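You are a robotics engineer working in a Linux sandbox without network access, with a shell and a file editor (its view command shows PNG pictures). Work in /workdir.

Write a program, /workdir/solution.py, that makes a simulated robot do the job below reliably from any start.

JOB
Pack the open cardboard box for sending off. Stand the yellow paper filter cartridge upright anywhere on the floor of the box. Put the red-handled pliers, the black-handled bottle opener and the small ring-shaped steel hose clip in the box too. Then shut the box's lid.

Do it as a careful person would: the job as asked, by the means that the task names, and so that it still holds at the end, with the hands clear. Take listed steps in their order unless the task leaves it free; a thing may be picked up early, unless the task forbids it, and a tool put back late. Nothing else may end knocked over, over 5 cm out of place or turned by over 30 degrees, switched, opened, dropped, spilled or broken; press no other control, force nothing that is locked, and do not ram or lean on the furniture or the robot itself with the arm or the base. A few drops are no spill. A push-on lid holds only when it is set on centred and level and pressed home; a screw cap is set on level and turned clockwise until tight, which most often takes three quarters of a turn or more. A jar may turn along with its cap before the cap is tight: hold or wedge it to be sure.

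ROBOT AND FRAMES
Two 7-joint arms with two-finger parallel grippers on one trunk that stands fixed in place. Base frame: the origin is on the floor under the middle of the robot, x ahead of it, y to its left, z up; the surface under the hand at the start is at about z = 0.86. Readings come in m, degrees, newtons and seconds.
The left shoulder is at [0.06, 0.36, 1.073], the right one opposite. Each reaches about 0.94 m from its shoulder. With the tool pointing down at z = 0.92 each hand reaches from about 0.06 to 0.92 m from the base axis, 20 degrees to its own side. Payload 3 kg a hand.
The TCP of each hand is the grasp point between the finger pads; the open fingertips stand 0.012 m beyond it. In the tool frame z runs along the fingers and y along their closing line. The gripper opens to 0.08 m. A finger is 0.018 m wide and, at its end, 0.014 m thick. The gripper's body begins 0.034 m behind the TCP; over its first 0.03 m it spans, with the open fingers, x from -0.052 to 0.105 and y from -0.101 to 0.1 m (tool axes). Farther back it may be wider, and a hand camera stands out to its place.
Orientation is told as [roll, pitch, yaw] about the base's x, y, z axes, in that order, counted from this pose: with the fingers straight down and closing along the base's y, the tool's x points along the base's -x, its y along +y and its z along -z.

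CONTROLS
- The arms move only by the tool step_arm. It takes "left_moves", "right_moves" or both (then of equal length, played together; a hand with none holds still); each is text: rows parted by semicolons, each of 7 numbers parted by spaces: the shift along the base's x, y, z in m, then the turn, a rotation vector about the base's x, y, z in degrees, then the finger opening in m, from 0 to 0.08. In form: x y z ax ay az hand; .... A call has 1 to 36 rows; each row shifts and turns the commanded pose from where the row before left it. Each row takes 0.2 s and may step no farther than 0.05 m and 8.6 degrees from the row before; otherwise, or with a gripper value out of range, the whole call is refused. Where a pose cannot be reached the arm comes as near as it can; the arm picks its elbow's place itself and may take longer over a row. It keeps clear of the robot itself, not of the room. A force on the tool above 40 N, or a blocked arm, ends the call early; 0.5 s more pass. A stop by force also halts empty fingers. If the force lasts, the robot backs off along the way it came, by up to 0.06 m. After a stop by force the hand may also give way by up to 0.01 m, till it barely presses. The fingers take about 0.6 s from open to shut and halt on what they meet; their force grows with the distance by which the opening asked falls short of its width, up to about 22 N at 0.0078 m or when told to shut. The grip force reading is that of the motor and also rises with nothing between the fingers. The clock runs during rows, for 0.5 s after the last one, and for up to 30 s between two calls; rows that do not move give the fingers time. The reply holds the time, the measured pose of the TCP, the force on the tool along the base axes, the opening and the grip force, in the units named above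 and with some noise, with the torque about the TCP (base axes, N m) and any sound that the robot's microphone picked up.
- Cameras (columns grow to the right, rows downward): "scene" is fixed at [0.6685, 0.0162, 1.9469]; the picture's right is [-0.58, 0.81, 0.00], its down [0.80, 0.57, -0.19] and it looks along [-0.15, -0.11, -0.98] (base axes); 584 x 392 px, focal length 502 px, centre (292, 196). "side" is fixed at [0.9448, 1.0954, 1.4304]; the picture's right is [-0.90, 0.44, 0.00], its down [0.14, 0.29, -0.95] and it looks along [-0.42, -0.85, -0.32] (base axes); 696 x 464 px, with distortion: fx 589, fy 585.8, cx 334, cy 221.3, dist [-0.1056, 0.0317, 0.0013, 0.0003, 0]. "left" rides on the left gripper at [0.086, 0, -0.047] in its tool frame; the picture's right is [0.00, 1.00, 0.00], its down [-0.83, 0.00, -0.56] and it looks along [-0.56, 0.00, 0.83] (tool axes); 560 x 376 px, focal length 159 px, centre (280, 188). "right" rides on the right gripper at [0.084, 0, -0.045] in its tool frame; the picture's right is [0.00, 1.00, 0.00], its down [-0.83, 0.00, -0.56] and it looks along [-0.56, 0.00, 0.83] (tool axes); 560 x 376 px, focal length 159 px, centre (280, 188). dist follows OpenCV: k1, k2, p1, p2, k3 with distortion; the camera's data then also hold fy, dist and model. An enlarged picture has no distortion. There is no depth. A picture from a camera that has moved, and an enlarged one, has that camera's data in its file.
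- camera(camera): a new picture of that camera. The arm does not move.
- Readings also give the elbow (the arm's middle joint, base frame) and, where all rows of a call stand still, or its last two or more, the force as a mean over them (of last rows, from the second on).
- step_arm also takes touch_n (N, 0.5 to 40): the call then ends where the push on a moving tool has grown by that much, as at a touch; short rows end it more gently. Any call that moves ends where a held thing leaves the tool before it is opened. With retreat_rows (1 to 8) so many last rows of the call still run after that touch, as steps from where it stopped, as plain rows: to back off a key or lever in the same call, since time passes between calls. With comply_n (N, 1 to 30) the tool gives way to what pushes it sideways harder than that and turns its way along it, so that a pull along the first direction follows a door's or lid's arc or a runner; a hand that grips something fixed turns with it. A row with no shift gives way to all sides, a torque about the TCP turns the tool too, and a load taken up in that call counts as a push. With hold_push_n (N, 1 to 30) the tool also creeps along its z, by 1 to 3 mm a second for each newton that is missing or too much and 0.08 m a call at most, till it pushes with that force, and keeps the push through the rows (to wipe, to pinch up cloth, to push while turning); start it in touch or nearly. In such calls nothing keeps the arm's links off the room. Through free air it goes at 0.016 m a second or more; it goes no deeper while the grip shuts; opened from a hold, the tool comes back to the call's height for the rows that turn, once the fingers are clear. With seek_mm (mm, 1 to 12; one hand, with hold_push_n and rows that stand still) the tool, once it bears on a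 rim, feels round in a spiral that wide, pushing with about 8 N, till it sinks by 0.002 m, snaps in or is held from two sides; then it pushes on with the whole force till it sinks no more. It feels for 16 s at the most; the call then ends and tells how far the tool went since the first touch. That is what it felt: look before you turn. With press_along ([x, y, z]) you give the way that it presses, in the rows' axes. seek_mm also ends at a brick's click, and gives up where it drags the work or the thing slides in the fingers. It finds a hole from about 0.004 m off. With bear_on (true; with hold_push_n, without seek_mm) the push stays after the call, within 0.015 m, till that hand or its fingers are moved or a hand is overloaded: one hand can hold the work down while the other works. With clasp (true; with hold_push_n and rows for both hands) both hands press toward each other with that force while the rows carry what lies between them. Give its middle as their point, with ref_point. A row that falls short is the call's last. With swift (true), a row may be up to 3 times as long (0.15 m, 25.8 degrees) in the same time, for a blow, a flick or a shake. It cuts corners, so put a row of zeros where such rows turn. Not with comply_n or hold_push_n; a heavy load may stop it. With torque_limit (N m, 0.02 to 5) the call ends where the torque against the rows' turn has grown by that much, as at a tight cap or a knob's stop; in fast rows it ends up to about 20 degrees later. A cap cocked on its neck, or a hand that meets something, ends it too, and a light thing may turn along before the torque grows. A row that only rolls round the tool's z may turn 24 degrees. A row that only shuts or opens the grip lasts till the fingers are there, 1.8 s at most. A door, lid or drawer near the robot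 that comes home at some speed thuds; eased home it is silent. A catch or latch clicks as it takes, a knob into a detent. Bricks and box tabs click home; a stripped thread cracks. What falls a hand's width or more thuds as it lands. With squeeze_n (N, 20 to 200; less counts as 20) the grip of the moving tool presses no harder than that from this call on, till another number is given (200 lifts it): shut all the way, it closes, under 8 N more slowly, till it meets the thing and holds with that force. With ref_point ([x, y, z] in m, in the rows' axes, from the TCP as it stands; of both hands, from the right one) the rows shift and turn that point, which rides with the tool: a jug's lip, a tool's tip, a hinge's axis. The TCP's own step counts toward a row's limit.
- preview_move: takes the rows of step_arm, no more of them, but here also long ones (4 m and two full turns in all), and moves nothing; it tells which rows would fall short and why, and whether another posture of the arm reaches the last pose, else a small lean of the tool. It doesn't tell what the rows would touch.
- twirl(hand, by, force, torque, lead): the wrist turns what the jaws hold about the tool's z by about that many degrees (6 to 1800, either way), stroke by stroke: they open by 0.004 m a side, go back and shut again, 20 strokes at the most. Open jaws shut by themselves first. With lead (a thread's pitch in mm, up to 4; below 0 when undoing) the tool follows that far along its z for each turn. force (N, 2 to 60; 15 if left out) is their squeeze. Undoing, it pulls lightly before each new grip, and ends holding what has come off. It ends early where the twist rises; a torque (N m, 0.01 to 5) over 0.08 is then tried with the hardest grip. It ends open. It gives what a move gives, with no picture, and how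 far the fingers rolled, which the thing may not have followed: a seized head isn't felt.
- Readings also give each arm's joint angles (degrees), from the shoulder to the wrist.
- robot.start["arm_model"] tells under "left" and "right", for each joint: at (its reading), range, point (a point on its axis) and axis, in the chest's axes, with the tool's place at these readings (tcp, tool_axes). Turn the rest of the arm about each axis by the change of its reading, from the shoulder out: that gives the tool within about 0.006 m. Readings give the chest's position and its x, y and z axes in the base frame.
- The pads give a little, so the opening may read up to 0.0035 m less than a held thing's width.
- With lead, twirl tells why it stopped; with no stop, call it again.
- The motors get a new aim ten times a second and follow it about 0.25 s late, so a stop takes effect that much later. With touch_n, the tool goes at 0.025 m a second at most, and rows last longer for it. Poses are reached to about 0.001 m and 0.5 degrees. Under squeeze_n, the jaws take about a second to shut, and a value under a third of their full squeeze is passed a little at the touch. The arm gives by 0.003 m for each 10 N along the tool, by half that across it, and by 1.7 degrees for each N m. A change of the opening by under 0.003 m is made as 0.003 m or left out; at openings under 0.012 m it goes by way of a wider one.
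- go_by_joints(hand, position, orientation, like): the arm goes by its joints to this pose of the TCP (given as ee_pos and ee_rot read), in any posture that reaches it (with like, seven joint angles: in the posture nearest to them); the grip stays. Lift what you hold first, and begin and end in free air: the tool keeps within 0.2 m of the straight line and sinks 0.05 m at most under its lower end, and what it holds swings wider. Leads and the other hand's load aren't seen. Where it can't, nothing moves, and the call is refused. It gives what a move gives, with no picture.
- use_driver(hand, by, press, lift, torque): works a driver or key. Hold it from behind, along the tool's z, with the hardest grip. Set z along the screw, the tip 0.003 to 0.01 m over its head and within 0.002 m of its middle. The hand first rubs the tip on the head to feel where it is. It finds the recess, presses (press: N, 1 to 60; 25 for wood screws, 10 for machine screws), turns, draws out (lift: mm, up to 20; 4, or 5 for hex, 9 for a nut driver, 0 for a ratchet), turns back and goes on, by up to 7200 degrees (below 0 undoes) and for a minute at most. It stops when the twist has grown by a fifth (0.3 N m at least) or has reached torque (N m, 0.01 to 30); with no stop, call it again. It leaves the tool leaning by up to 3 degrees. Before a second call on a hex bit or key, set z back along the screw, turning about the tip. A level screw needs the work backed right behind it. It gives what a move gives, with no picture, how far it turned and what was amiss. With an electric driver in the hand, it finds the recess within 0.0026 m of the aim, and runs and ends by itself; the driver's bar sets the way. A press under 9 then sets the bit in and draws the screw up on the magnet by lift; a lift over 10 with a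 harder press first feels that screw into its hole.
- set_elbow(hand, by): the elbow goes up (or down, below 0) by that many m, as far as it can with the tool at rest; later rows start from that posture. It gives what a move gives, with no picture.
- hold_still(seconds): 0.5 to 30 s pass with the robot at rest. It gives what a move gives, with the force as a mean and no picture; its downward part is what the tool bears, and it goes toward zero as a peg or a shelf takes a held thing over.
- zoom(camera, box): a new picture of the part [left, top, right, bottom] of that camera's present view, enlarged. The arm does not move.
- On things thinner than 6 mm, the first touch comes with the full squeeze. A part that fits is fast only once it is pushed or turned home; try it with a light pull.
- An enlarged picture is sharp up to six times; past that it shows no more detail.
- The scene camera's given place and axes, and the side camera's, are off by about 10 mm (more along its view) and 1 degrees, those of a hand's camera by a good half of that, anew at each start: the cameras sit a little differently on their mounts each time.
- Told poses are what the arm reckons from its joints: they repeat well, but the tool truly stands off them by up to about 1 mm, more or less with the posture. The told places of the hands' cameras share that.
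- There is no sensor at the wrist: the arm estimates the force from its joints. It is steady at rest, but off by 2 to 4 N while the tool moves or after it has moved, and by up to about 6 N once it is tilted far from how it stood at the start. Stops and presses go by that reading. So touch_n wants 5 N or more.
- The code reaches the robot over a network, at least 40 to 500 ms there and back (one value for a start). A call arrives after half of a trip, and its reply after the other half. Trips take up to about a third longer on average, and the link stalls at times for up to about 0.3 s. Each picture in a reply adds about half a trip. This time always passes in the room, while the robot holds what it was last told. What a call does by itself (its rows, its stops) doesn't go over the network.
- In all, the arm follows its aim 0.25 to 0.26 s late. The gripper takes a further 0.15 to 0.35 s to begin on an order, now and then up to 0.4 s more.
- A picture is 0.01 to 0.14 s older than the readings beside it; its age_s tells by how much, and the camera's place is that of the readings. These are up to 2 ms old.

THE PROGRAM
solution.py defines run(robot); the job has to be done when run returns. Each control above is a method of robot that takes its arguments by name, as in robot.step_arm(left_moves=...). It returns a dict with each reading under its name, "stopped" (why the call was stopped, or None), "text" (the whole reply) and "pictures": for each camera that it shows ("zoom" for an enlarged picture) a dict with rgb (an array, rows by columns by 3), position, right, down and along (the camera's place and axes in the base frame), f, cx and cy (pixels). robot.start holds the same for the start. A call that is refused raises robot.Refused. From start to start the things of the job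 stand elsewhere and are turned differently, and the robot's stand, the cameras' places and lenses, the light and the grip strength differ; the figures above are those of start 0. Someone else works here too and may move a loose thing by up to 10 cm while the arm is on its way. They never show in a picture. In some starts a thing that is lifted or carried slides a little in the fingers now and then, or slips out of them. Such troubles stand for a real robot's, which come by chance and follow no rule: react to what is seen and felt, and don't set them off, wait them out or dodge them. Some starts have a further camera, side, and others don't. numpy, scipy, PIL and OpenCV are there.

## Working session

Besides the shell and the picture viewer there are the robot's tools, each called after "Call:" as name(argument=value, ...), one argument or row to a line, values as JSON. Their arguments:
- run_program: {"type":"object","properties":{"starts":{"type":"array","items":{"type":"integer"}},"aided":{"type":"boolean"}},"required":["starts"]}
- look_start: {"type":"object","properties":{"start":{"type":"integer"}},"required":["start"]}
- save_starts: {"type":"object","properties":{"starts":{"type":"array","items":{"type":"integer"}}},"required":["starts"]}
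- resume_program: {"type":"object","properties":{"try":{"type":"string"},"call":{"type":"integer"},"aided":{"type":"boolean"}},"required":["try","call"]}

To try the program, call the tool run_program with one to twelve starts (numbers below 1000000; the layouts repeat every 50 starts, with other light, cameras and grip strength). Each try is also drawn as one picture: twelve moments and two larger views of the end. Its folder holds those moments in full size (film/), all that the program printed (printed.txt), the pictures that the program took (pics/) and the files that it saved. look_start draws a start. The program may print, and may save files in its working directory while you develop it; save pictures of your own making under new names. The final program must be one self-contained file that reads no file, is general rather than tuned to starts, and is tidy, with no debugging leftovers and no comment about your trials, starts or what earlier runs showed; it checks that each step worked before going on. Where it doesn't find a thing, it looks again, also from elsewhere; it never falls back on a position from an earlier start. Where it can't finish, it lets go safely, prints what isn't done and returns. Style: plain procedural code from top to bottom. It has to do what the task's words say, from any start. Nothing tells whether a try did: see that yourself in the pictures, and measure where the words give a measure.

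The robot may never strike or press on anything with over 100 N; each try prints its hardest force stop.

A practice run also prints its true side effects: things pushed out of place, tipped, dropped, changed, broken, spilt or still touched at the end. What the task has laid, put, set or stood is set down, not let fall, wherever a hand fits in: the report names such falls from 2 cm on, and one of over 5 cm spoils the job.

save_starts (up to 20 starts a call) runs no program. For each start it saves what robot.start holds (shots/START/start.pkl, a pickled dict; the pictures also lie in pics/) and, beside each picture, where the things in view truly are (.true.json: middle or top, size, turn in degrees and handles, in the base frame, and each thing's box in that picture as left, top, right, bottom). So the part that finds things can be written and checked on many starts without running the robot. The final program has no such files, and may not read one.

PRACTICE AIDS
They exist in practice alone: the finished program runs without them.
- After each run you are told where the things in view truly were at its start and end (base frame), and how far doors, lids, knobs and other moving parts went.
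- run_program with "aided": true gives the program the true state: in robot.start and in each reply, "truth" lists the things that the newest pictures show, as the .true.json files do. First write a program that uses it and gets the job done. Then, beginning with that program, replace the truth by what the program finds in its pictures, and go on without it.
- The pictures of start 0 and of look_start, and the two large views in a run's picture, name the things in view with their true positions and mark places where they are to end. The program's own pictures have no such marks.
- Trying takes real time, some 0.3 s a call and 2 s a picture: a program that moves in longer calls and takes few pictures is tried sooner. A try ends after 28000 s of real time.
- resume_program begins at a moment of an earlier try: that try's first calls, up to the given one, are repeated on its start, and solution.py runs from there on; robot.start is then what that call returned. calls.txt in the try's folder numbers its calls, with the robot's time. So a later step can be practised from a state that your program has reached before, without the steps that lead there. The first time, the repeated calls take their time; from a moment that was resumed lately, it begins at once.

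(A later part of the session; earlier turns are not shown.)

```bash
cd /workdir && ls && ls dev src && wc -l src/*.py && cat dev/build.sh && cat dev/z_log.py
```

```text
dev
pics
runs
shots
solution.py
src
start0
dev:
brief.sh
build.sh
cal.pkl
carries.py
common.py
e1.py
e10.py
e11.py
e12.py
e13.py
e14.py
e15.py
e16.py
e17.py
e2.py
e3.py
e4.py
e5.py
e6.py
e7.py
e8.py
e9.py
edit.py
grips.py
l1.py
lib0.py
load.py
m.png
m0.png
m1.png
m2.png
m3.png
mont.py
moves.py
pic.py
slides.py
src_012
src_015
t2.py
t3.py
t4.py
t5.py
t_bias.py
t_box.py
t_bump.py
t_c2.py
t_c3.py
t_cal.py
t_close.py
t_deep.py
t_det.py
t_elbow.py
t_flap.py
t_fp.py
t_gap.py
t_in.py
t_in2.py
t_layout.py
t_layout2.py
t_lid.py
t_pl.py
t_plan.py
t_rim.py
t_screw.py
t_under.py
t_wb.py
tr.py
v1.py
v2.py
v3.py
v4.py
v5.py
v6.py
v7.py
v8.py
z_log.py

src:
a_head.py
b_pictures.py
c_finding.py
d_room.py
e_plans.py
f_moves.py
g_survey.py
h_job.py
  111 src/a_head.py
  135 src/b_pictures.py
  381 src/c_finding.py
  175 src/d_room.py
  213 src/e_plans.py
  195 src/f_moves.py
  231 src/g_survey.py
  248 src/h_job.py
 1689 total
#!/bin/bash
# dev/build.sh [final]
cd /workdir; cat src/[a-z]_*.py > /tmp/sol.py; [ "$1" = final ] || cat dev/z_log.py >> /tmp/sol.py
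python3 -m py_compile /tmp/sol.py && cp /tmp/sol.py solution.py && wc -l solution.py


# ================= development overlay: logging only
import pickle as _pk, time as _tm, traceback as _tb, builtins as _bi
_L = {'T': {}, 'calls': 0, 'rec': [], 'track': [], 'world': None, 'time': 0, 'last': None}
_NM = {'new filter element': 'filter', 'pliers': 'pliers', 'bottle opener': 'opener', 'hose clip': 'clip'}
_F = open('log.txt', 'w')
def _log(*a):
    _bi.print('[%d %.0fs]' % (_L['calls'], _L['time']), *a, file=_F, flush=True)
def print(*a):
    _log("PRINT", *a)
    if a and str(a[0])[:4] in ("The ", "Stop"): _bi.print(*a)
def _take(r):
    if 'time_s' in r: _L['time'] = r['time_s']; _L['last'] = r
    for t in r.get('truth', []) or []:
        _L['T'][_NM.get(t['name'], t['name']) + (' floor' if 'top' in t else '')] = t
class _Proxy:
    def __init__(s, robot): s.__dict__['r'] = robot
    def __getattr__(s, k):
        a = getattr(s.r, k)
        if k in ('start', 'Refused'): return a
        def call(**kw):
            r = a(**kw); _L['calls'] += 1; _take(r)
            if k == 'preview_move' and 'every row is in reach' not in r['text']: _log('PREVIEW', r['text'][:300])
            if k == 'step_arm':
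                if r['stopped']: _log('STOPPED', r['stopped'][:150])
                for l in r['text'].split('\n'):
                    if 'heard' in l: _log(l)
                _L['track'].append((_L['calls'], {q: v for q, v in r.items() if q not in ('pictures', 'text')}))
                _inhand()
            if k == 'set_elbow': _log('elbow', kw['hand'], _L['elbow'][kw['hand']], r[kw['hand'] + '_elbow'], r['stopped'] or '')
            if 'left_elbow' in r: _L['elbow'] = {h: r[h + '_elbow'] for h in SIDE}
            return r
        return call
def _true(n):
    t = _L['T'].get(n)
    if not t: return None
    c = np.array(t['centre']) + turn(Z, t['yaw']) @ {'pliers': [0, .008, 0], 'clip': [.0005, .0055, 0]}.get(n, [0, 0, 0])
    return c, t['yaw'] - (90 if n == 'clip' else 0), t
def _inhand():
    w = _L['world']
    if not w or not w['held'] or not _true(w['held']['name']): return
    p = w['held']; c, yaw, t = _true(p['name']); pose = tool_pose(dict(readings=_L['last']), p['hand'])
    fr = compose(pose, inverse(p['grip']['pose'])); q = placed(inverse(fr), c) - [0, 0, HEIGHT[p['name']] / 2]
    if np.abs(q).max() > .0035 or (t['tilt'] > 8 and p['name'] != 'opener' and pose[1][2, 2] < -.99): _log('  held', p['name'], 'off', np.round(q * 1e3).astype(int), 'yaw %.0f' % (wrap(yaw - bearing(fr[1][:, 0])) * (p['name'] not in ROUND)), 'tilt', t['tilt'], 'op', _L['last'][p['hand'] + '_opening'], 'F', _L['last'][p['hand'] + '_grasp_force'], 'z %.3f' % pose[0][2])
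def _err(f):
    if 'at' not in f: return 'none'
    s = '%s %.2f%s' % (f['name'], f['score'], ' L' * (f['name'] == 'filter' and f['lying']))
    t = _true(f['name'])
    if t: s += ' err %s %.0f tilt %s' % (np.round((f['at'] - t[0])[:2] * 1e3, 1), wrap(f['yaw'] - t[1]) * (f['name'] != 'filter'), t[2]['tilt'])
    return s
def _tbox():
    T = _L['T']; f = T.get('cardboard box floor')
    if not f or 'cardboard box lid' not in T: return None
    return dict(x=f['top'][0], y=f['top'][1], yaw=f['yaw'], lid=T['cardboard box lid']['now'], flap=T.get('cardboard box tuck flap', {}).get('now', -1), front=T.get('cardboard box front flap', {}).get('now'))
def _berr(b):
    t = _tbox()
    if not b: return 'none'
    s = 'box %.3f lid %.1f flap %.0f' % (b['score'], b['lid'], b['flap'])
    if t: s += ' err %s %.1f true lid %s flap %s front %s at %s %s %s' % (np.round(to_box(t, [b['x'], b['y'], 0])[:2] * 1e3, 1), wrap(b['yaw'] - t['yaw']), t['lid'], t['flap'], t['front'], t['x'], t['y'], t['yaw'])
    return s
def _wrap(name, show, keep=False):
    f = globals()[name]
    def g(*a, **k):
        r = f(*a, **k); s = show(r, *a)
        if s is not None: _log(name, s)
        if keep:
            _L['rec'].append(dict(fn=name, call=_L['calls'], args=[_slim(x) for x in a if not (isinstance(x, dict) and 'robot' in x)], out=_slim(r), truth=dict(_L['T']), box=dict(_L['world']['box'] or {}), things=dict(_L['world']['things']), held=_L['world']['held'] and {k: v for k, v in _L['world']['held'].items() if k != 'packings'}, readings={q: v for q, v in _L['last'].items() if q not in ('pictures', 'text', 'arm_model')}))
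        return r
    globals()[name] = g
def _slim(x):
    if isinstance(x, dict) and 'rgb' in x: return {k: v for k, v in x.items() if k != 'rgb'}
    if isinstance(x, (list, tuple)): return [_slim(y) for y in x]
    return x
_look = look
def look(world, hand, points=None):
    p = _look(world, hand, points); p['call'] = _L['calls']; p['hand'] = hand; return p
_wrap('look', lambda r, *a: None, True)
_wrap('mounting_error', lambda r, *a: '%s n %d' % (np.round(r[0] * 1e3, 1), r[1]))
_wrap('on_bench', lambda r, *a: _err(r) if r['score'] > .45 and len(a[2]) > 1 or a[3][1] - a[3][0] > .37 and len(a[2]) == 1 else None, True)
_wrap('fresh_steel', lambda r, *a: '%s %.2f true %s' % (np.round(r[0], 3), r[1], _L['T'].get('clip', {}).get('centre')))
_wrap('clip_from_above', lambda r, *a: _err(r) + ' lying %s yaw %.0f' % (r['lying'], r['yaw']), True)
_wrap('close_look', lambda r, *a: _err(r), True)
_wrap('in_box', lambda r, *a: _err(r), True)
_wrap('refine_box', lambda r, *a: _berr(r), True)
_wrap('approach', lambda r, *a: '%s %s direct %s cost %.1f lean %.0f open %.3f' % (r['name'], r['hand'], r['direct'], r['cost'], np.linalg.norm(yaw_and_lean(r['pose'][1])[1]), r['opening']))
def _state(*a):
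    t = _tbox()
    if not t: return ''
    return ' '.join('%s%s/%.0f/t%s' % (n[0], np.round(to_box(t, _true(n)[0]) * 1e3 - [0, 0, 862]).astype(int), wrap(_true(n)[1] - t['yaw']), _true(n)[2]['tilt']) for n in HEIGHT if _true(n) and np.abs(to_box(t, _true(n)[0])[:2]).max() < .13) + ' lid %s flap %s front %s' % (t['lid'], t['flap'], t['front'])
_wrap('release', _state)
_wrap('push_along', lambda r, *a: '%s %s %s' % (r[0] and r[0][:60], np.round(r[1], 4), _state()))
_new = new_world
def new_world(robot):
    _L['world'] = _new(robot); return _L['world']
_run = run
def run(robot):
    np.set_printoptions(suppress=True, linewidth=200); _take(robot.start); t0 = _tm.time()
    try: _run(_Proxy(robot))
    except Exception:
        _log(_tb.format_exc()); raise
    finally:
        _log('END', _state(), 'real %.0f' % (_tm.time() - t0))
        _pk.dump(dict(rec=_L['rec'], track=_L['track'], mounting=_L['world']['mounting'], gains=_L['world']['gains']), open('rec.pkl', 'wb'))
```

```bash
cd /workdir && cat src/a_head.py src/b_pictures.py
```

```text
"""Pack a filter cartridge, pliers, a bottle opener and a hose clip into a box and shut its lid.

The hand cameras are calibrated on the bench top, then the box and the things are found by
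fitting their shapes to pictures. Each thing is looked at again just before it is gripped and
checked after it is put down. What no arm can take all the way is handed on by way of the bench.
Lengths are in m and angles in degrees. A pose is a pair (position, rotation matrix).
"""
import collections
import contextlib
import itertools

import cv2
import numpy as np
from scipy.optimize import least_squares, minimize
from scipy.spatial.transform import Rotation

X, Y, Z = np.eye(3)
BENCH = 0.86

# The box, in its own frame: x along the hinge, y toward the hinge, z as in the base frame.
BOX_X, BOX_BACK, BOX_FRONT = 0.118, 0.0715, -0.074
INNER_X, INNER_Y, INNER_FRONT = 0.115, 0.0685, -0.07
FLOOR, FRONT_RIM, RIM = BENCH + 0.002, BENCH + 0.058, BENCH + 0.062
HINGE = np.array([0, 0.0714, BENCH + 0.064])
LID, FLAP, CARD = 0.1385, 0.036, 0.003
LID_X, FLAP_ROOT_X, FLAP_EDGE_X = 0.1145, 0.108, 0.096
FLAP_TUCKED = 100.0

FILTER_RADIUS, FILTER_HEIGHT = 0.022, 0.05
CLIP_RADIUS = 0.0205


class Failed(Exception):
    """A step that did not work."""


class Missing(Failed):
    """A search that found nothing."""


# ---------------------------------------------------------------- geometry

def turn(axis, degrees):
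    return Rotation.from_rotvec(np.asarray(axis, float) * np.radians(degrees)).as_matrix()


def heading(degrees):
    return np.array([np.cos(np.radians(degrees)), np.sin(np.radians(degrees)), 0.0])


def bearing(vector):
    return np.degrees(np.arctan2(vector[1], vector[0]))


def wrap(degrees, period=360):
    return (degrees + period / 2) % period - period / 2


def lattice(*axes):
    """All points of a grid, one to a row."""
    return np.stack(np.meshgrid(*axes, indexing='ij'), -1).reshape(-1, len(axes))


def spaced(start, end, step):
    return np.linspace(start, end, int(np.ceil(np.linalg.norm(np.subtract(end, start)) / step)) + 1)


def compose(outer, inner):
    return outer[0] + outer[1] @ inner[0], outer[1] @ inner[1]


def inverse(pose):
    return -pose[1].T @ pose[0], pose[1].T


def shifted(pose, shift):
    return pose[0] + shift, pose[1]


def placed(pose, points):
    return np.asarray(points) @ pose[1].T + pose[0]


def box_frame(box):
    return np.array([box['x'], box['y'], 0]), turn(Z, box['yaw'])


def from_box(box, points):
    return placed(box_frame(box), points)


def to_box(box, points):
    return placed(inverse(box_frame(box)), points)


def over_box(box, points, margin=0.0):
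    return (np.abs(to_box(box, points)[..., :2]) < [INNER_X - margin, INNER_Y - margin]).all(-1)


def card_direction(degrees):
    """The way, in the box's frame, that a card points which is raised so far from lying shut."""
    return np.array([0, -np.cos(np.radians(degrees)), np.sin(np.radians(degrees))])


def lid_edge(lid):
    return HINGE + LID * card_direction(lid)


def flap_edge(lid, flap):
    return lid_edge(lid) + FLAP * card_direction(lid - flap)


# ---------------------------------------------------------------- pictures

def camera_axes(pic):
    return np.stack([pic['right'], pic['down'], pic['along']], 1)


def remount(pic, error):
    """The picture with its camera's place corrected by a mounting error (shift, rotation vector)."""
    axes = camera_axes(pic)
    right, down, along = (axes @ Rotation.from_rotvec(error[3:]).as_matrix()).T
    return dict(pic, position=pic['position'] + axes @ error[:3], right=right, down=down, along=along)


def balanced(pic, gains):
    return dict(pic, rgb=np.clip(pic['rgb'] * gains + 0.5, 0, 255).astype(np.uint8))


def project(pic, points):
    local = (np.asarray(points) - pic['position']) @ camera_axes(pic)
    return pic['f'] * local[..., :2] / np.maximum(local[..., 2:], 1e-3) + [pic['cx'] - 0.5, pic['cy'] - 0.5]


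def onto_level(pic, pixels, z):
    """Where the rays through these pixels meet the level z."""
    flat = (np.asarray(pixels, float) - [pic['cx'] - 0.5, pic['cy'] - 0.5]) / pic['f']
    rays = flat @ camera_axes(pic)[:, :2].T + pic['along']
    return pic['position'] + rays * (z - pic['position'][2]) / np.minimum(rays[..., 2:], -1e-3)


def plan_view(pic, image, area, z, cell):
    """An image of the picture redrawn from above on the level z, and where it is valid.

    The area is (x0, x1, y0, y1); rows run along x and columns along y.
    """
    xs, ys = np.arange(area[0], area[1], cell), np.arange(area[2], area[3], cell)
    pixels = project(pic, lattice(xs, ys, [z])).reshape(len(xs), len(ys), 2).astype(np.float32)
    height, width = image.shape[:2]
    valid = ((pixels >= 1) & (pixels <= [width - 2, height - 2])).all(-1)
    shrink = cell * pic['f'] / (pic['position'][2] - z)
    if shrink > 1.3:
        image = cv2.GaussianBlur(image, (0, 0), 0.35 * shrink)
    return cv2.remap(image, pixels, None, cv2.INTER_LINEAR, borderMode=cv2.BORDER_REPLICATE), valid


def log_light(pic):
    return np.log(pic['rgb'].astype(np.float32).mean(-1) + 12)


def blur(image, sigma):
    return cv2.GaussianBlur(np.asarray(image, np.float32), (0, 0), sigma)


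def disc(radius):
    size = 2 * int(round(radius)) + 1
    return cv2.getStructuringElement(cv2.MORPH_ELLIPSE, (size, size))


def peak_offset(before, at, after):
    return 0.5 * (before - after) / min(before - 2 * at + after, -1e-9)


# ---------------------------------------------------------------- camera calibration

def grey_gains(pics):
    """The gains for red, green and blue that make the bench top grey."""
    views = [plan_view(pic, pic['rgb'].astype(np.float32), (0.5, 0.72, -0.45, 0.45), BENCH, 0.005) for pic in pics]
    tints = np.log(np.vstack([rgb[valid] for rgb, valid in views]) + 3)
    tints -= tints[:, [1]]
    usual = np.median(tints, 0)
    for _ in range(3):
        apart = np.linalg.norm(tints - usual, axis=1)
        usual = tints[apart <= max(0.15, np.quantile(apart, 0.2))].mean(0)
    return np.exp(-usual)


def bench_texture(pic, area, cell):
    """The fine pattern of the bench top from above, and where bare bench is seen."""
    light, valid = plan_view(pic, log_light(pic), area, BENCH, cell)
    rgb, _ = plan_view(pic, pic['rgb'].astype(np.float32), area, BENCH, cell)
    slant = np.linalg.norm(lattice(np.arange(area[0], area[1], cell), np.arange(area[2], area[3], cell))
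                           - pic['position'][:2], axis=1).reshape(valid.shape) / (pic['position'][2] - BENCH)
    valid &= slant < 1.1
    rgb = blur(rgb, 1)
    pattern = blur(light, 0.8) - blur(light, 5)
    odd = (np.ptp(rgb, axis=-1) > 0.3 * rgb.max(-1) + 5) | (np.abs(pattern) > 0.3) | ~valid
    return np.clip(pattern, -0.15, 0.15), cv2.dilate(odd.astype(np.uint8), disc(3)) == 0


def joined_texture(pics, area, cell):
    pattern, bare = 0, np.False_
    for pic in pics:
        part, seen = bench_texture(pic, area, cell)
        pattern, bare = np.where(seen | ~bare, part, pattern), bare | seen
    return pattern.astype(np.float32), bare


def bench_matches(first, second, area, reach):
    """Pairs of pixels that show the same spots of the bench in two views.

    A view is a list of pictures from one place; the pixels are those of its first picture.
    """
    cell, half = 0.0015, 16
    a, bare_a = joined_texture(first, area, cell)
    b, bare_b = joined_texture(second, area, cell)
    wide = half + int(reach / cell)
    pairs = []
    for i, j in lattice(np.arange(wide, a.shape[0] - wide, half), np.arange(wide, a.shape[1] - wide, half)):
        patch = np.s_[i - half:i + half + 1, j - half:j + half + 1]
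        if not (bare_a[patch].all() and bare_b[patch].all()):
            continue
        fit = cv2.matchTemplate(b[i - wide:i + wide + 1, j - wide:j + wide + 1], a[patch], cv2.TM_CCOEFF_NORMED)
        m, n = np.unravel_index(fit.argmax(), fit.shape)
        if fit[m, n] > 0.45 and 0 < min(m, n) and max(m, n) < len(fit) - 1:
            shift = np.array([m + peak_offset(*fit[m - 1:m + 2, n]), n + peak_offset(*fit[m, n - 1:n + 2])])
            spot = np.array([area[0] + i * cell, area[2] + j * cell, BENCH])
            pairs.append([project(first[0], spot), project(second[0], spot + np.append(shift - wide + half, 0) * cell)])
    return np.array(pairs).reshape(-1, 2, 2)


def mounting_error(views, area):
    """The camera's mounting error that makes the bench agree between views, and the count that agree."""
    error = np.zeros(6)
    for reach, scales in ((0.027, (0.01, 0.004, 0.002)), (0.006, (0.0006,))):
        links = [(a[0], b[0], bench_matches(*([remount(pic, error) for pic in view] for view in (a, b)), area, reach))
                 for a, b in itertools.combinations(views, 2)]

        def gaps(trial):
            return np.concatenate([onto_level(remount(a, trial), pairs[:, 0], BENCH)
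                                   - onto_level(remount(b, trial), pairs[:, 1], BENCH) for a, b, pairs in links])[:, :2]

        for scale in scales:
            error = least_squares(lambda trial: np.append(gaps(trial), trial * np.repeat([0.03, 0.02], 3)), error,
                                  loss='cauchy', f_scale=scale, x_scale=0.01).x
    return error, int((np.linalg.norm(gaps(error), axis=1) < 0.0012).sum())
```

```bash
cd /workdir && cat src/c_finding.py
```

```text
# ---------------------------------------------------------------- finding the things

def channels(rgb):
    return np.moveaxis(blur(rgb, 0.8), -1, 0)


def redness(rgb):
    red, green, blue = channels(rgb)
    return np.clip(((red - 2 * green + np.minimum(blue, green)) / (red + 15) - 0.15) / 0.25, 0, 1)


def yellowness(rgb):
    red, green, blue = channels(rgb)
    return np.clip(((green - blue) / (red + 10) - 0.27) / 0.06, 0, 1) * (red > green)


def brownness(rgb):
    """Cardboard, also where it is overexposed."""
    red, green, blue = channels(rgb)
    chroma = np.clip(((red - blue) / (red + green + blue + 20) - 0.09) / 0.08, 0, 1)
    return np.maximum(chroma, red > 228) * np.clip((red - blue) / 50, 0, 1) * (1 - redness(rgb))


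def gleam(rgb, width, contrast):
    """Bright lines no wider than so many cells: bare steel."""
    light = np.log(blur(rgb[..., 1:].mean(-1), 0.5) + 12)
    return np.clip(cv2.morphologyEx(light, cv2.MORPH_TOPHAT, disc(width / 2)) / contrast, 0, 1)


def steel_on_bench(rgb):
    return gleam(rgb, 25, 0.7) * (1 - brownness(rgb))


def hollow(rgb):
    """Dark spots the size of the filter's bore."""
    light = np.log(blur(rgb.mean(-1), 1) + 12)
    return np.clip(cv2.morphologyEx(light, cv2.MORPH_BLACKHAT, disc(13)) / 0.5, 0, 1)


def not_cardboard(rgb):
    red, green, blue = channels(rgb)
    chroma = (red - blue) / (red + green + blue + 60)
    usual = cv2.medianBlur(np.clip(chroma * 500, 0, 255).astype(np.uint8), 61) / 500
    return np.clip((0.9 - chroma / np.maximum(usual, 0.15)) / 0.4, 0, 1).astype(np.float32)


def steel_on_cardboard(rgb):
    red, _, blue = channels(rgb)
    usual = np.maximum(cv2.medianBlur(blue.astype(np.uint8), 61) + 5.0, 65)
    return np.clip((blue / usual - 1.15) / 0.5, 0, 1) * np.clip((blue / (red + 1) - 0.6) / 0.15, 0, 1)


def stroke_distance(points, strokes):
    """Distance from points to strokes (x, y, radius, ...) that are mirrored about the x axis."""
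    points = np.stack([points[:, 0], np.abs(points[:, 1])], 1)
    nearest = np.full(len(points), np.inf)
    for stroke in strokes:
        for a, b in itertools.pairwise(np.array(stroke)):
            along = np.clip((points - a[:2]) @ (b - a)[:2] / np.sum((b - a)[:2] ** 2), 0, 1)
            spot = a + along[:, None] * (b - a)
            nearest = np.minimum(nearest, np.linalg.norm(points - spot[:, :2], axis=1) - spot[:, 2])
    return nearest


def stencil(strokes, gap, band, blank=()):
    """Weighted points: the strokes count for a match and a band around them counts against it."""
    points = lattice(np.arange(-0.11, 0.11, 0.0008), np.arange(-0.08, 0.0801, 0.0008))
    distance = stroke_distance(points, strokes)
    on = distance < 0
    off = (distance > gap) & (distance < gap + band) & (stroke_distance(points, blank) > gap)
    return points[on | off], (on / on.sum() - off / off.sum())[on | off]


PLIERS_HANDLES = [[(-0.08, 0.0208, 0.0065), (-0.05, 0.0213, 0.007), (-0.03, 0.0205, 0.007),
                   (-0.01, 0.0175, 0.0075), (0.009, 0.0148, 0.008)]]
PLIERS_PIVOT = np.array([0.048, 0, 0])
PLIERS_HEAD = [[(0.016, 0.0135, 0.005), (0.037, 0.006, 0.005)], [(0.045, 0, 0.012), (0.07, 0, 0.012), (0.084, 0, 0.006)]]
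OPENER_HANDLE = [[(-0.062, 0, 0.009), (-0.045, 0, 0.0115), (0.013, 0, 0.0075)]]
OPENER_HEAD = [[(0.023, 0, 0.004), (0.036, 0, 0.004)],
               [(0.03, 0.006, 0.002), (0.038, 0.0165, 0.002), (0.043, 0.0178, 0.002), (0.058, 0.0178, 0.002),
                (0.063, 0.0155, 0.002), (0.0655, 0.01, 0.002), (0.0655, 0, 0.002)]]
CLIP_BAND = [[(*CLIP_RADIUS * heading(a)[:2], 0.0005) for a in range(0, 181, 10)]]
CLIP_SCREW = [[(0.0255, 0, 0.003), (0.0255, 0.005, 0.003)]]
CLIP_SCREW_ROOM = [[(0.025, 0, 0.0045), (0.025, 0.012, 0.0045)]]
CLIP_ON_EDGE = [[(0, 0, 0.005), (0, 0.011, 0.005)]]
OUTLINES = {'filter': [[(-0.0001, 0, FILTER_RADIUS), (0.0001, 0, FILTER_RADIUS)]],
            'pliers': PLIERS_HANDLES + PLIERS_HEAD,
            'opener': OPENER_HANDLE + OPENER_HEAD,
            'clip': CLIP_BAND + CLIP_SCREW_ROOM}
FILTER_TOP = [[(*0.0155 * heading(a)[:2], 0.0055) for a in range(0, 181, 15)]]
FILTER_BORE = [[(-0.0001, 0, 0.0055), (0.0001, 0, 0.0055)]]
FLAT_HEIGHT = {'filter': FILTER_HEIGHT, 'pliers': 0.011, 'opener': 0.0095, 'clip': 0.011, 'clip on edge': 0.034}
CELL = 0.0008


def flat_cues(name, in_box, spread):
    """What tells a flat thing from its ground: a list of (feature, stencil, share)."""
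    if name == 'filter' and in_box:
        return [(not_cardboard, stencil(FILTER_TOP, 0.002, 0.004, OUTLINES['filter']), 1.0)]
    if name == 'filter':
        return [(hollow, stencil(FILTER_BORE, 0.003, 0.009), 1.0)]
    if name == 'pliers':
        handles = placed((PLIERS_PIVOT, turn(Z, -spread)), PLIERS_HANDLES - PLIERS_PIVOT)
        return [(redness, stencil(handles, 0.001, 0.005), 1.0)]
    if name == 'opener' and in_box:
        return [(not_cardboard, stencil(OPENER_HANDLE, 0.002, 0.004, OPENER_HEAD), 0.75),
                (not_cardboard, stencil(OPENER_HEAD, 0.002, 0.004, OPENER_HANDLE), 0.25)]
    if name == 'opener':
        return [(lambda rgb: gleam(rgb, 19, 0.7), stencil(OPENER_HEAD, 0.002, 0.004, OPENER_HANDLE), 1.0)]
    if name == 'clip on edge':
        return [(steel_on_bench, stencil(CLIP_ON_EDGE, 0.003, 0.004), 1.0)]
    return [(lambda rgb: gleam(rgb, 5, 0.3), stencil(CLIP_BAND, 0.001, 0.002, CLIP_SCREW_ROOM), 0.8),
            (lambda rgb: gleam(rgb, 19, 0.7), stencil(CLIP_SCREW, 0.002, 0.003, CLIP_BAND + CLIP_SCREW_ROOM), 0.2)]


def feature_map(pics, feature, area, z):
    """A feature of pictures taken from one place, joined into one view from above."""
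    joined = 0
    for pic in pics:
        rgb, valid = plan_view(pic, pic['rgb'].astype(np.float32), area, z, CELL)
        joined = np.maximum(joined, feature(rgb) * cv2.erode(valid.astype(np.uint8), disc(2)))
    return joined.astype(np.float32)


def turned(points, degrees):
    return points @ turn(Z, degrees)[:2, :2].T


def find_flat(name, pics, area, ground, spread=0, free=True):
    """The best match for a thing lying flat on the ground level within the free cells of the area.

    The spread is the angle by which each handle of the pliers stands open.
    """
    cues = [(feature_map(pics, feature, area, ground + FLAT_HEIGHT[name]) * free, points, weights * share)
            for feature, (points, weights), share in flat_cues(name, ground > BENCH, spread)]
    origin = np.array([area[0], area[2]])
    thin = 1 if name == 'clip' else 2
    maps = [cv2.blur(image, (thin, thin), anchor=(0, 0))[::thin, ::thin] for image, _, _ in cues]
    spots = origin + lattice(*map(np.arange, maps[0].shape)) * CELL * thin
    best = (-np.inf, None)
    for yaw in range(0, 360, {'filter': 360, 'clip': 12}.get(name, 5)):
        fit = 0
        for image, (_, points, weights) in zip(maps, cues):
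            cells = np.round(turned(points, yaw) / (CELL * thin)).astype(int)
            half = np.abs(cells).max()
            kernel = np.zeros((2 * half + 1, 2 * half + 1), np.float32)
            np.add.at(kernel, tuple((cells + half).T), weights)
            fit = fit + cv2.filter2D(image, -1, kernel, borderType=cv2.BORDER_CONSTANT)
        if fit.max() > best[0]:
            best = (fit.max(), np.append(spots[fit.argmax()], yaw))

    def misfit(place):
        total = 0
        for image, points, weights in cues:
            cells = ((turned(points, place[2]) + place[:2] - origin) / CELL).astype(np.float32)
            total -= cv2.remap(image, cells[None, :, ::-1].copy(), None, cv2.INTER_LINEAR)[0] @ weights
        return total

    (x, y, yaw), score = polish(misfit, best[1], [0.001, 0.001, 2])
    return {'name': name, 'at': np.array([x, y, ground]), 'yaw': wrap(yaw), 'lying': name != 'filter', 'score': score,
            'spread': spread}


def area_points(area, z):
    """The points of the area's cells, by rows and columns as in a view from above."""
    xs, ys = np.arange(area[0], area[1], CELL), np.arange(area[2], area[3], CELL)
    return lattice(xs, ys, [z]).reshape(len(xs), len(ys), 3)


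def fresh_steel(pics, earlier, area, box):
    """The place and the strength of the largest gleam outside the box that earlier pictures from this place lack."""
    now, before = (feature_map(view, steel_on_bench, area, BENCH + 0.025) for view in (pics, earlier))
    spots = area_points(area, BENCH)
    fresh = blur(np.maximum(now - cv2.dilate(before, disc(2)), 0) * ~over_box(box, spots, -0.015), 5)
    return spots.reshape(-1, 3)[fresh.argmax()], fresh.max()


def floor_area(box):
    return around(box_frame(box)[0], 0.14)


def free_floor(box, others=()):
    """The cells of the floor area that are in the box and clear of the bright parts of these other things."""
    spots = area_points(floor_area(box), FLOOR)
    free = over_box(box, spots, 0.003)
    for thing in others:
        bright = {'pliers': PLIERS_HEAD, 'opener': OUTLINES['opener']}.get(thing['name'], ())
        free &= stroke_distance(placed(inverse(thing_frame(thing)), spots.reshape(-1, 3)), bright).reshape(free.shape) > 0.006
    return free


def find_clip_in_box(pic, box, others):
    """The clip, by its band where it lies level on the others, else by a patch of steel that they don't explain."""
    area = floor_area(box)
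    steel = blur(feature_map([pic], steel_on_cardboard, area, FLOOR + 0.016) * free_floor(box, others), 3)
    patch = area_points(area, FLOOR).reshape(-1, 3)[steel.argmax()]
    band = find_flat('clip', [pic], area, FLOOR + 0.015, free=free_floor(box))
    return best_match([dict(band, at=np.append(band['at'][:2], FLOOR)),
                       dict(band, at=patch, score=1.1 * steel.max())])


def best_match(things):
    return max(things, key=lambda thing: thing['score'])


def polish(misfit, start, steps, rounds=150):
    """The nearby minimum of a misfit, and the fit there."""
    start, steps = np.asarray(start, float), np.asarray(steps, float)
    simplex = np.vstack([np.zeros(len(steps)), np.eye(len(steps))])
    result = minimize(lambda change: misfit(start + change * steps), simplex[0], method='Nelder-Mead',
                      options={'initial_simplex': simplex, 'xatol': 0.03, 'fatol': 1e9, 'maxfev': rounds})
    return start + result.x * steps, -float(result.fun)


def paint(mask, pic, points, value=255):
    """Fill the outline of a convex body, as far as it lies in front of the camera."""
    depth = (points - pic['position']) @ pic['along'] - 0.02
    if depth.min() < 0:
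        i, j = np.nonzero((depth[:, None] > 0) & (depth < 0))
        points = np.vstack([points[depth > 0], points[i] + (points[j] - points[i]) * (depth[i] / (depth[i] - depth[j]))[:, None]])
    if len(points):
        cv2.fillConvexPoly(mask, cv2.convexHull(np.round(project(pic, points) * 16).astype(np.int32)), value, cv2.LINE_8, 4)


def shrunk(pic, image, factor):
    """A smaller copy of an image of the picture, with the camera data to match."""
    small = cv2.resize(image, None, fx=factor, fy=factor, interpolation=cv2.INTER_AREA)
    return dict(pic, f=pic['f'] * factor, cx=pic['cx'] * factor, cy=pic['cy'] * factor), small


def filter_pleats(pic, shape, at, yaw, lying):
    """Where the yellow pleats of a standing or lying filter show in the picture."""
    axis, side = (heading(yaw), Z) if lying else (Z, X)
    middle = at + Z * (FILTER_RADIUS if lying else FILTER_HEIGHT / 2)
    angles = np.linspace(0, 2 * np.pi, 24, endpoint=False)[:, None]
    ring = FILTER_RADIUS * (np.cos(angles) * side + np.sin(angles) * np.cross(axis, side))
    ends = [middle + sign * (FILTER_HEIGHT / 2 - 0.003) * axis for sign in (1, -1)]
    mask = np.zeros(shape, np.uint8)
    paint(mask, pic, np.vstack([end + 0.97 * ring for end in ends]))
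    for end in ends:
        if (pic['position'] - end) @ (end - middle) > 0:
            paint(mask, pic, end + ring, 0)
    return mask > 0


def find_filter(pics, area, ground):
    """The filter, standing or lying, whose pleats best explain a patch of yellow within the area."""
    best = {'name': 'filter', 'score': 0.0}
    for pic in pics:
        gap = 0.003 * pic['f'] / (pic['position'][2] - ground)
        yellow = cv2.morphologyEx((yellowness(pic['rgb']) > 0.5).astype(np.uint8), cv2.MORPH_CLOSE, disc(gap))
        count, labels, stats, middles = cv2.connectedComponentsWithStats(yellow)
        for k in range(1, count):
            spot = onto_level(pic, middles[k], ground + 0.025)
            size = pic['f'] / ((spot - pic['position']) @ pic['along'])
            if not (within(spot, area) and 1.2e-4 < stats[k, cv2.CC_STAT_AREA] / size ** 2 < 5e-3):
                continue
            left, top = np.maximum(middles[k] - 0.09 * size, 0).astype(int)
            patch = (labels == k)[top:top + int(0.18 * size), left:left + int(0.18 * size)].astype(np.float32)
            near, patch = shrunk(dict(pic, cx=pic['cx'] - left, cy=pic['cy'] - top), patch, min(1, 1500 / size))
            away = heading(bearing(spot - pic['position']))
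            guesses = [(spot + 0.018 * away, 0, False)] + [(spot, yaw, True) for yaw in range(0, 180, 45)]
            for guess, yaw, lying in guesses:
                def misfit(place):
                    pleats = filter_pleats(near, patch.shape, np.append(place[:2], ground), place[2], lying)
                    shared = patch[pleats].sum()
                    return -shared / (patch.sum() + pleats.sum() - shared)

                (x, y, yaw), score = polish(misfit, [guess[0], guess[1], yaw], [0.005, 0.005, 15])
                if score > best['score']:
                    best = {'name': 'filter', 'at': np.array([x, y, ground]), 'yaw': yaw * lying, 'lying': lying,
                            'score': score}
    return best


def within(point, area):
    return area[0] < point[0] < area[1] and area[2] < point[1] < area[3]


def around(point, reach):
    return point[0] - reach, point[0] + reach, point[1] - reach, point[1] + reach


# ---------------------------------------------------------------- finding the box

def card_slab(root, edge, root_x, edge_x):
    """Corners of a card between two lines that run along the box's x, with its half widths there."""
    normal = np.cross(X, edge - root) / np.linalg.norm(edge - root)
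    return np.array([end + a * half * X + b * CARD / 2 * normal
                     for end, half in ((root, root_x), (edge, edge_x)) for a in (-1, 1) for b in (-1, 1)])


def box_outline(pic, shape, box):
    mask = np.zeros(shape, np.uint8)
    edge = lid_edge(box['lid'])
    flap = card_slab(edge, flap_edge(box['lid'], box['flap']), FLAP_ROOT_X, FLAP_EDGE_X)
    body = np.vstack([lattice([-BOX_X, BOX_X], [-BOX_BACK, BOX_BACK], [BENCH, RIM]),
                      lattice([-BOX_X, BOX_X], [BOX_FRONT], [BENCH, FRONT_RIM])])
    for part in (body, card_slab(HINGE, edge, LID_X, LID_X), flap):
        paint(mask, pic, from_box(box, part))
    return mask


def brown_views(pics, factor, width):
    """Pictures scored so that cardboard counts for and all else against; with a width, near edges only."""
    views = []
    for pic in pics:
        small, brown = shrunk(pic, brownness(pic['rgb']), factor)
        seen = np.ones(brown.shape, np.uint8)
        for part in pic['blind']:
            paint(seen, small, part, 0)
        usual = blur(brown * seen, width) / (blur(seen, width) + 1e-6) if width else 0.4
        views.append((small, ((brown - usual) * seen).astype(np.float32)))
    return views


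def outline_fit(views, box):
    return sum(score[box_outline(pic, score.shape, box) > 0].sum() for pic, score in views)


def fit_box(views, box, steps, rounds=400):
    """The box with the values named in steps changed so that its outline fits the views best."""
    def changed(values):
        trial = dict(box, **dict(zip(steps, values)))
        return dict(trial, lid=abs(trial['lid']), flap=FLAP_TUCKED - abs(FLAP_TUCKED - abs(trial['flap'])))

    values, score = polish(lambda trial: -outline_fit(views, changed(trial)), [box[key] for key in steps],
                           list(steps.values()), rounds)
    return dict(changed(values), score=score)


def box_agreement(pics, box):
    """The share of a band along the box's outline that is cardboard inside and something else outside."""
    agree = []
    for pic, score in brown_views(pics, 0.5, 0):
        outline = box_outline(pic, score.shape, box)
        band = (cv2.morphologyEx(outline, cv2.MORPH_GRADIENT, disc(5)) > 0) & (score != 0)
        agree.append(((outline > 0) == (score > 0))[band])
    return np.concatenate(agree + [np.zeros(5)]).mean()


def find_box(pics, lid, flap):
    """The box, from wide pictures taken at several places and a guess at the angles of its lid and flap."""
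    views = brown_views(pics, 0.4, 0)
    pic, score = max(views, key=lambda view: np.sum(view[1] > 0))
    count, _, stats, middles = cv2.connectedComponentsWithStats((score > 0).astype(np.uint8))
    spot = onto_level(pic, middles[1 + stats[1:, cv2.CC_STAT_AREA].argmax() if count > 1 else 0], RIM + 0.02)
    fits = []
    for yaw in range(0, 360, 30):
        x, y, _ = spot - 0.05 * heading(yaw + 90)
        box = {'x': x, 'y': y, 'yaw': yaw, 'lid': lid, 'flap': flap}
        fits.append(fit_box(views, box, {'x': 0.03, 'y': 0.03, 'yaw': 12, 'lid': 8}, 120))
    return refine_box_and_lid(pics, best_match(fits))


def refine_box(pics, box, hinges=()):
    """The box with its place, and the angles of these hinges, measured anew."""
    steps = {'x': 0.001, 'y': 0.001, 'yaw': 0.5} | {hinge: {'lid': 1, 'flap': 3}[hinge] for hinge in hinges}
    for factor, width, scale in ((0.5, 0, 4), (1, 5, 1.5), (1, 2.5, 0.6)):
        box = fit_box(brown_views(pics, factor, width), box, {key: step * scale for key, step in steps.items()})
    return dict(box, score=box_agreement(pics, box))


def refine_box_and_lid(pics, box):
    """The box measured anew, with its flap, and its lid looked for at all angles."""
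    views = brown_views(pics, 0.5, 0)
    trials = [dict(box, lid=lid) for lid in range(0, 170, 3)]
    return refine_box(pics, max(trials, key=lambda trial: outline_fit(views, trial)), ('lid', 'flap'))


# ---------------------------------------------------------------- finding free bench

SHARED_AREA, ROOM_CELL = (0.38, 0.8, -0.26, 0.4), 0.0015


def room_map(pics):
    """For each cell of the area that both arms reach, how far it is from anything but bare bench."""
    bare = joined_texture(pics, SHARED_AREA, ROOM_CELL)[1]
    bare[[0, -1]] = bare[:, [0, -1]] = False
    return cv2.distanceTransform(bare.astype(np.uint8), cv2.DIST_L2, 5) * ROOM_CELL
```

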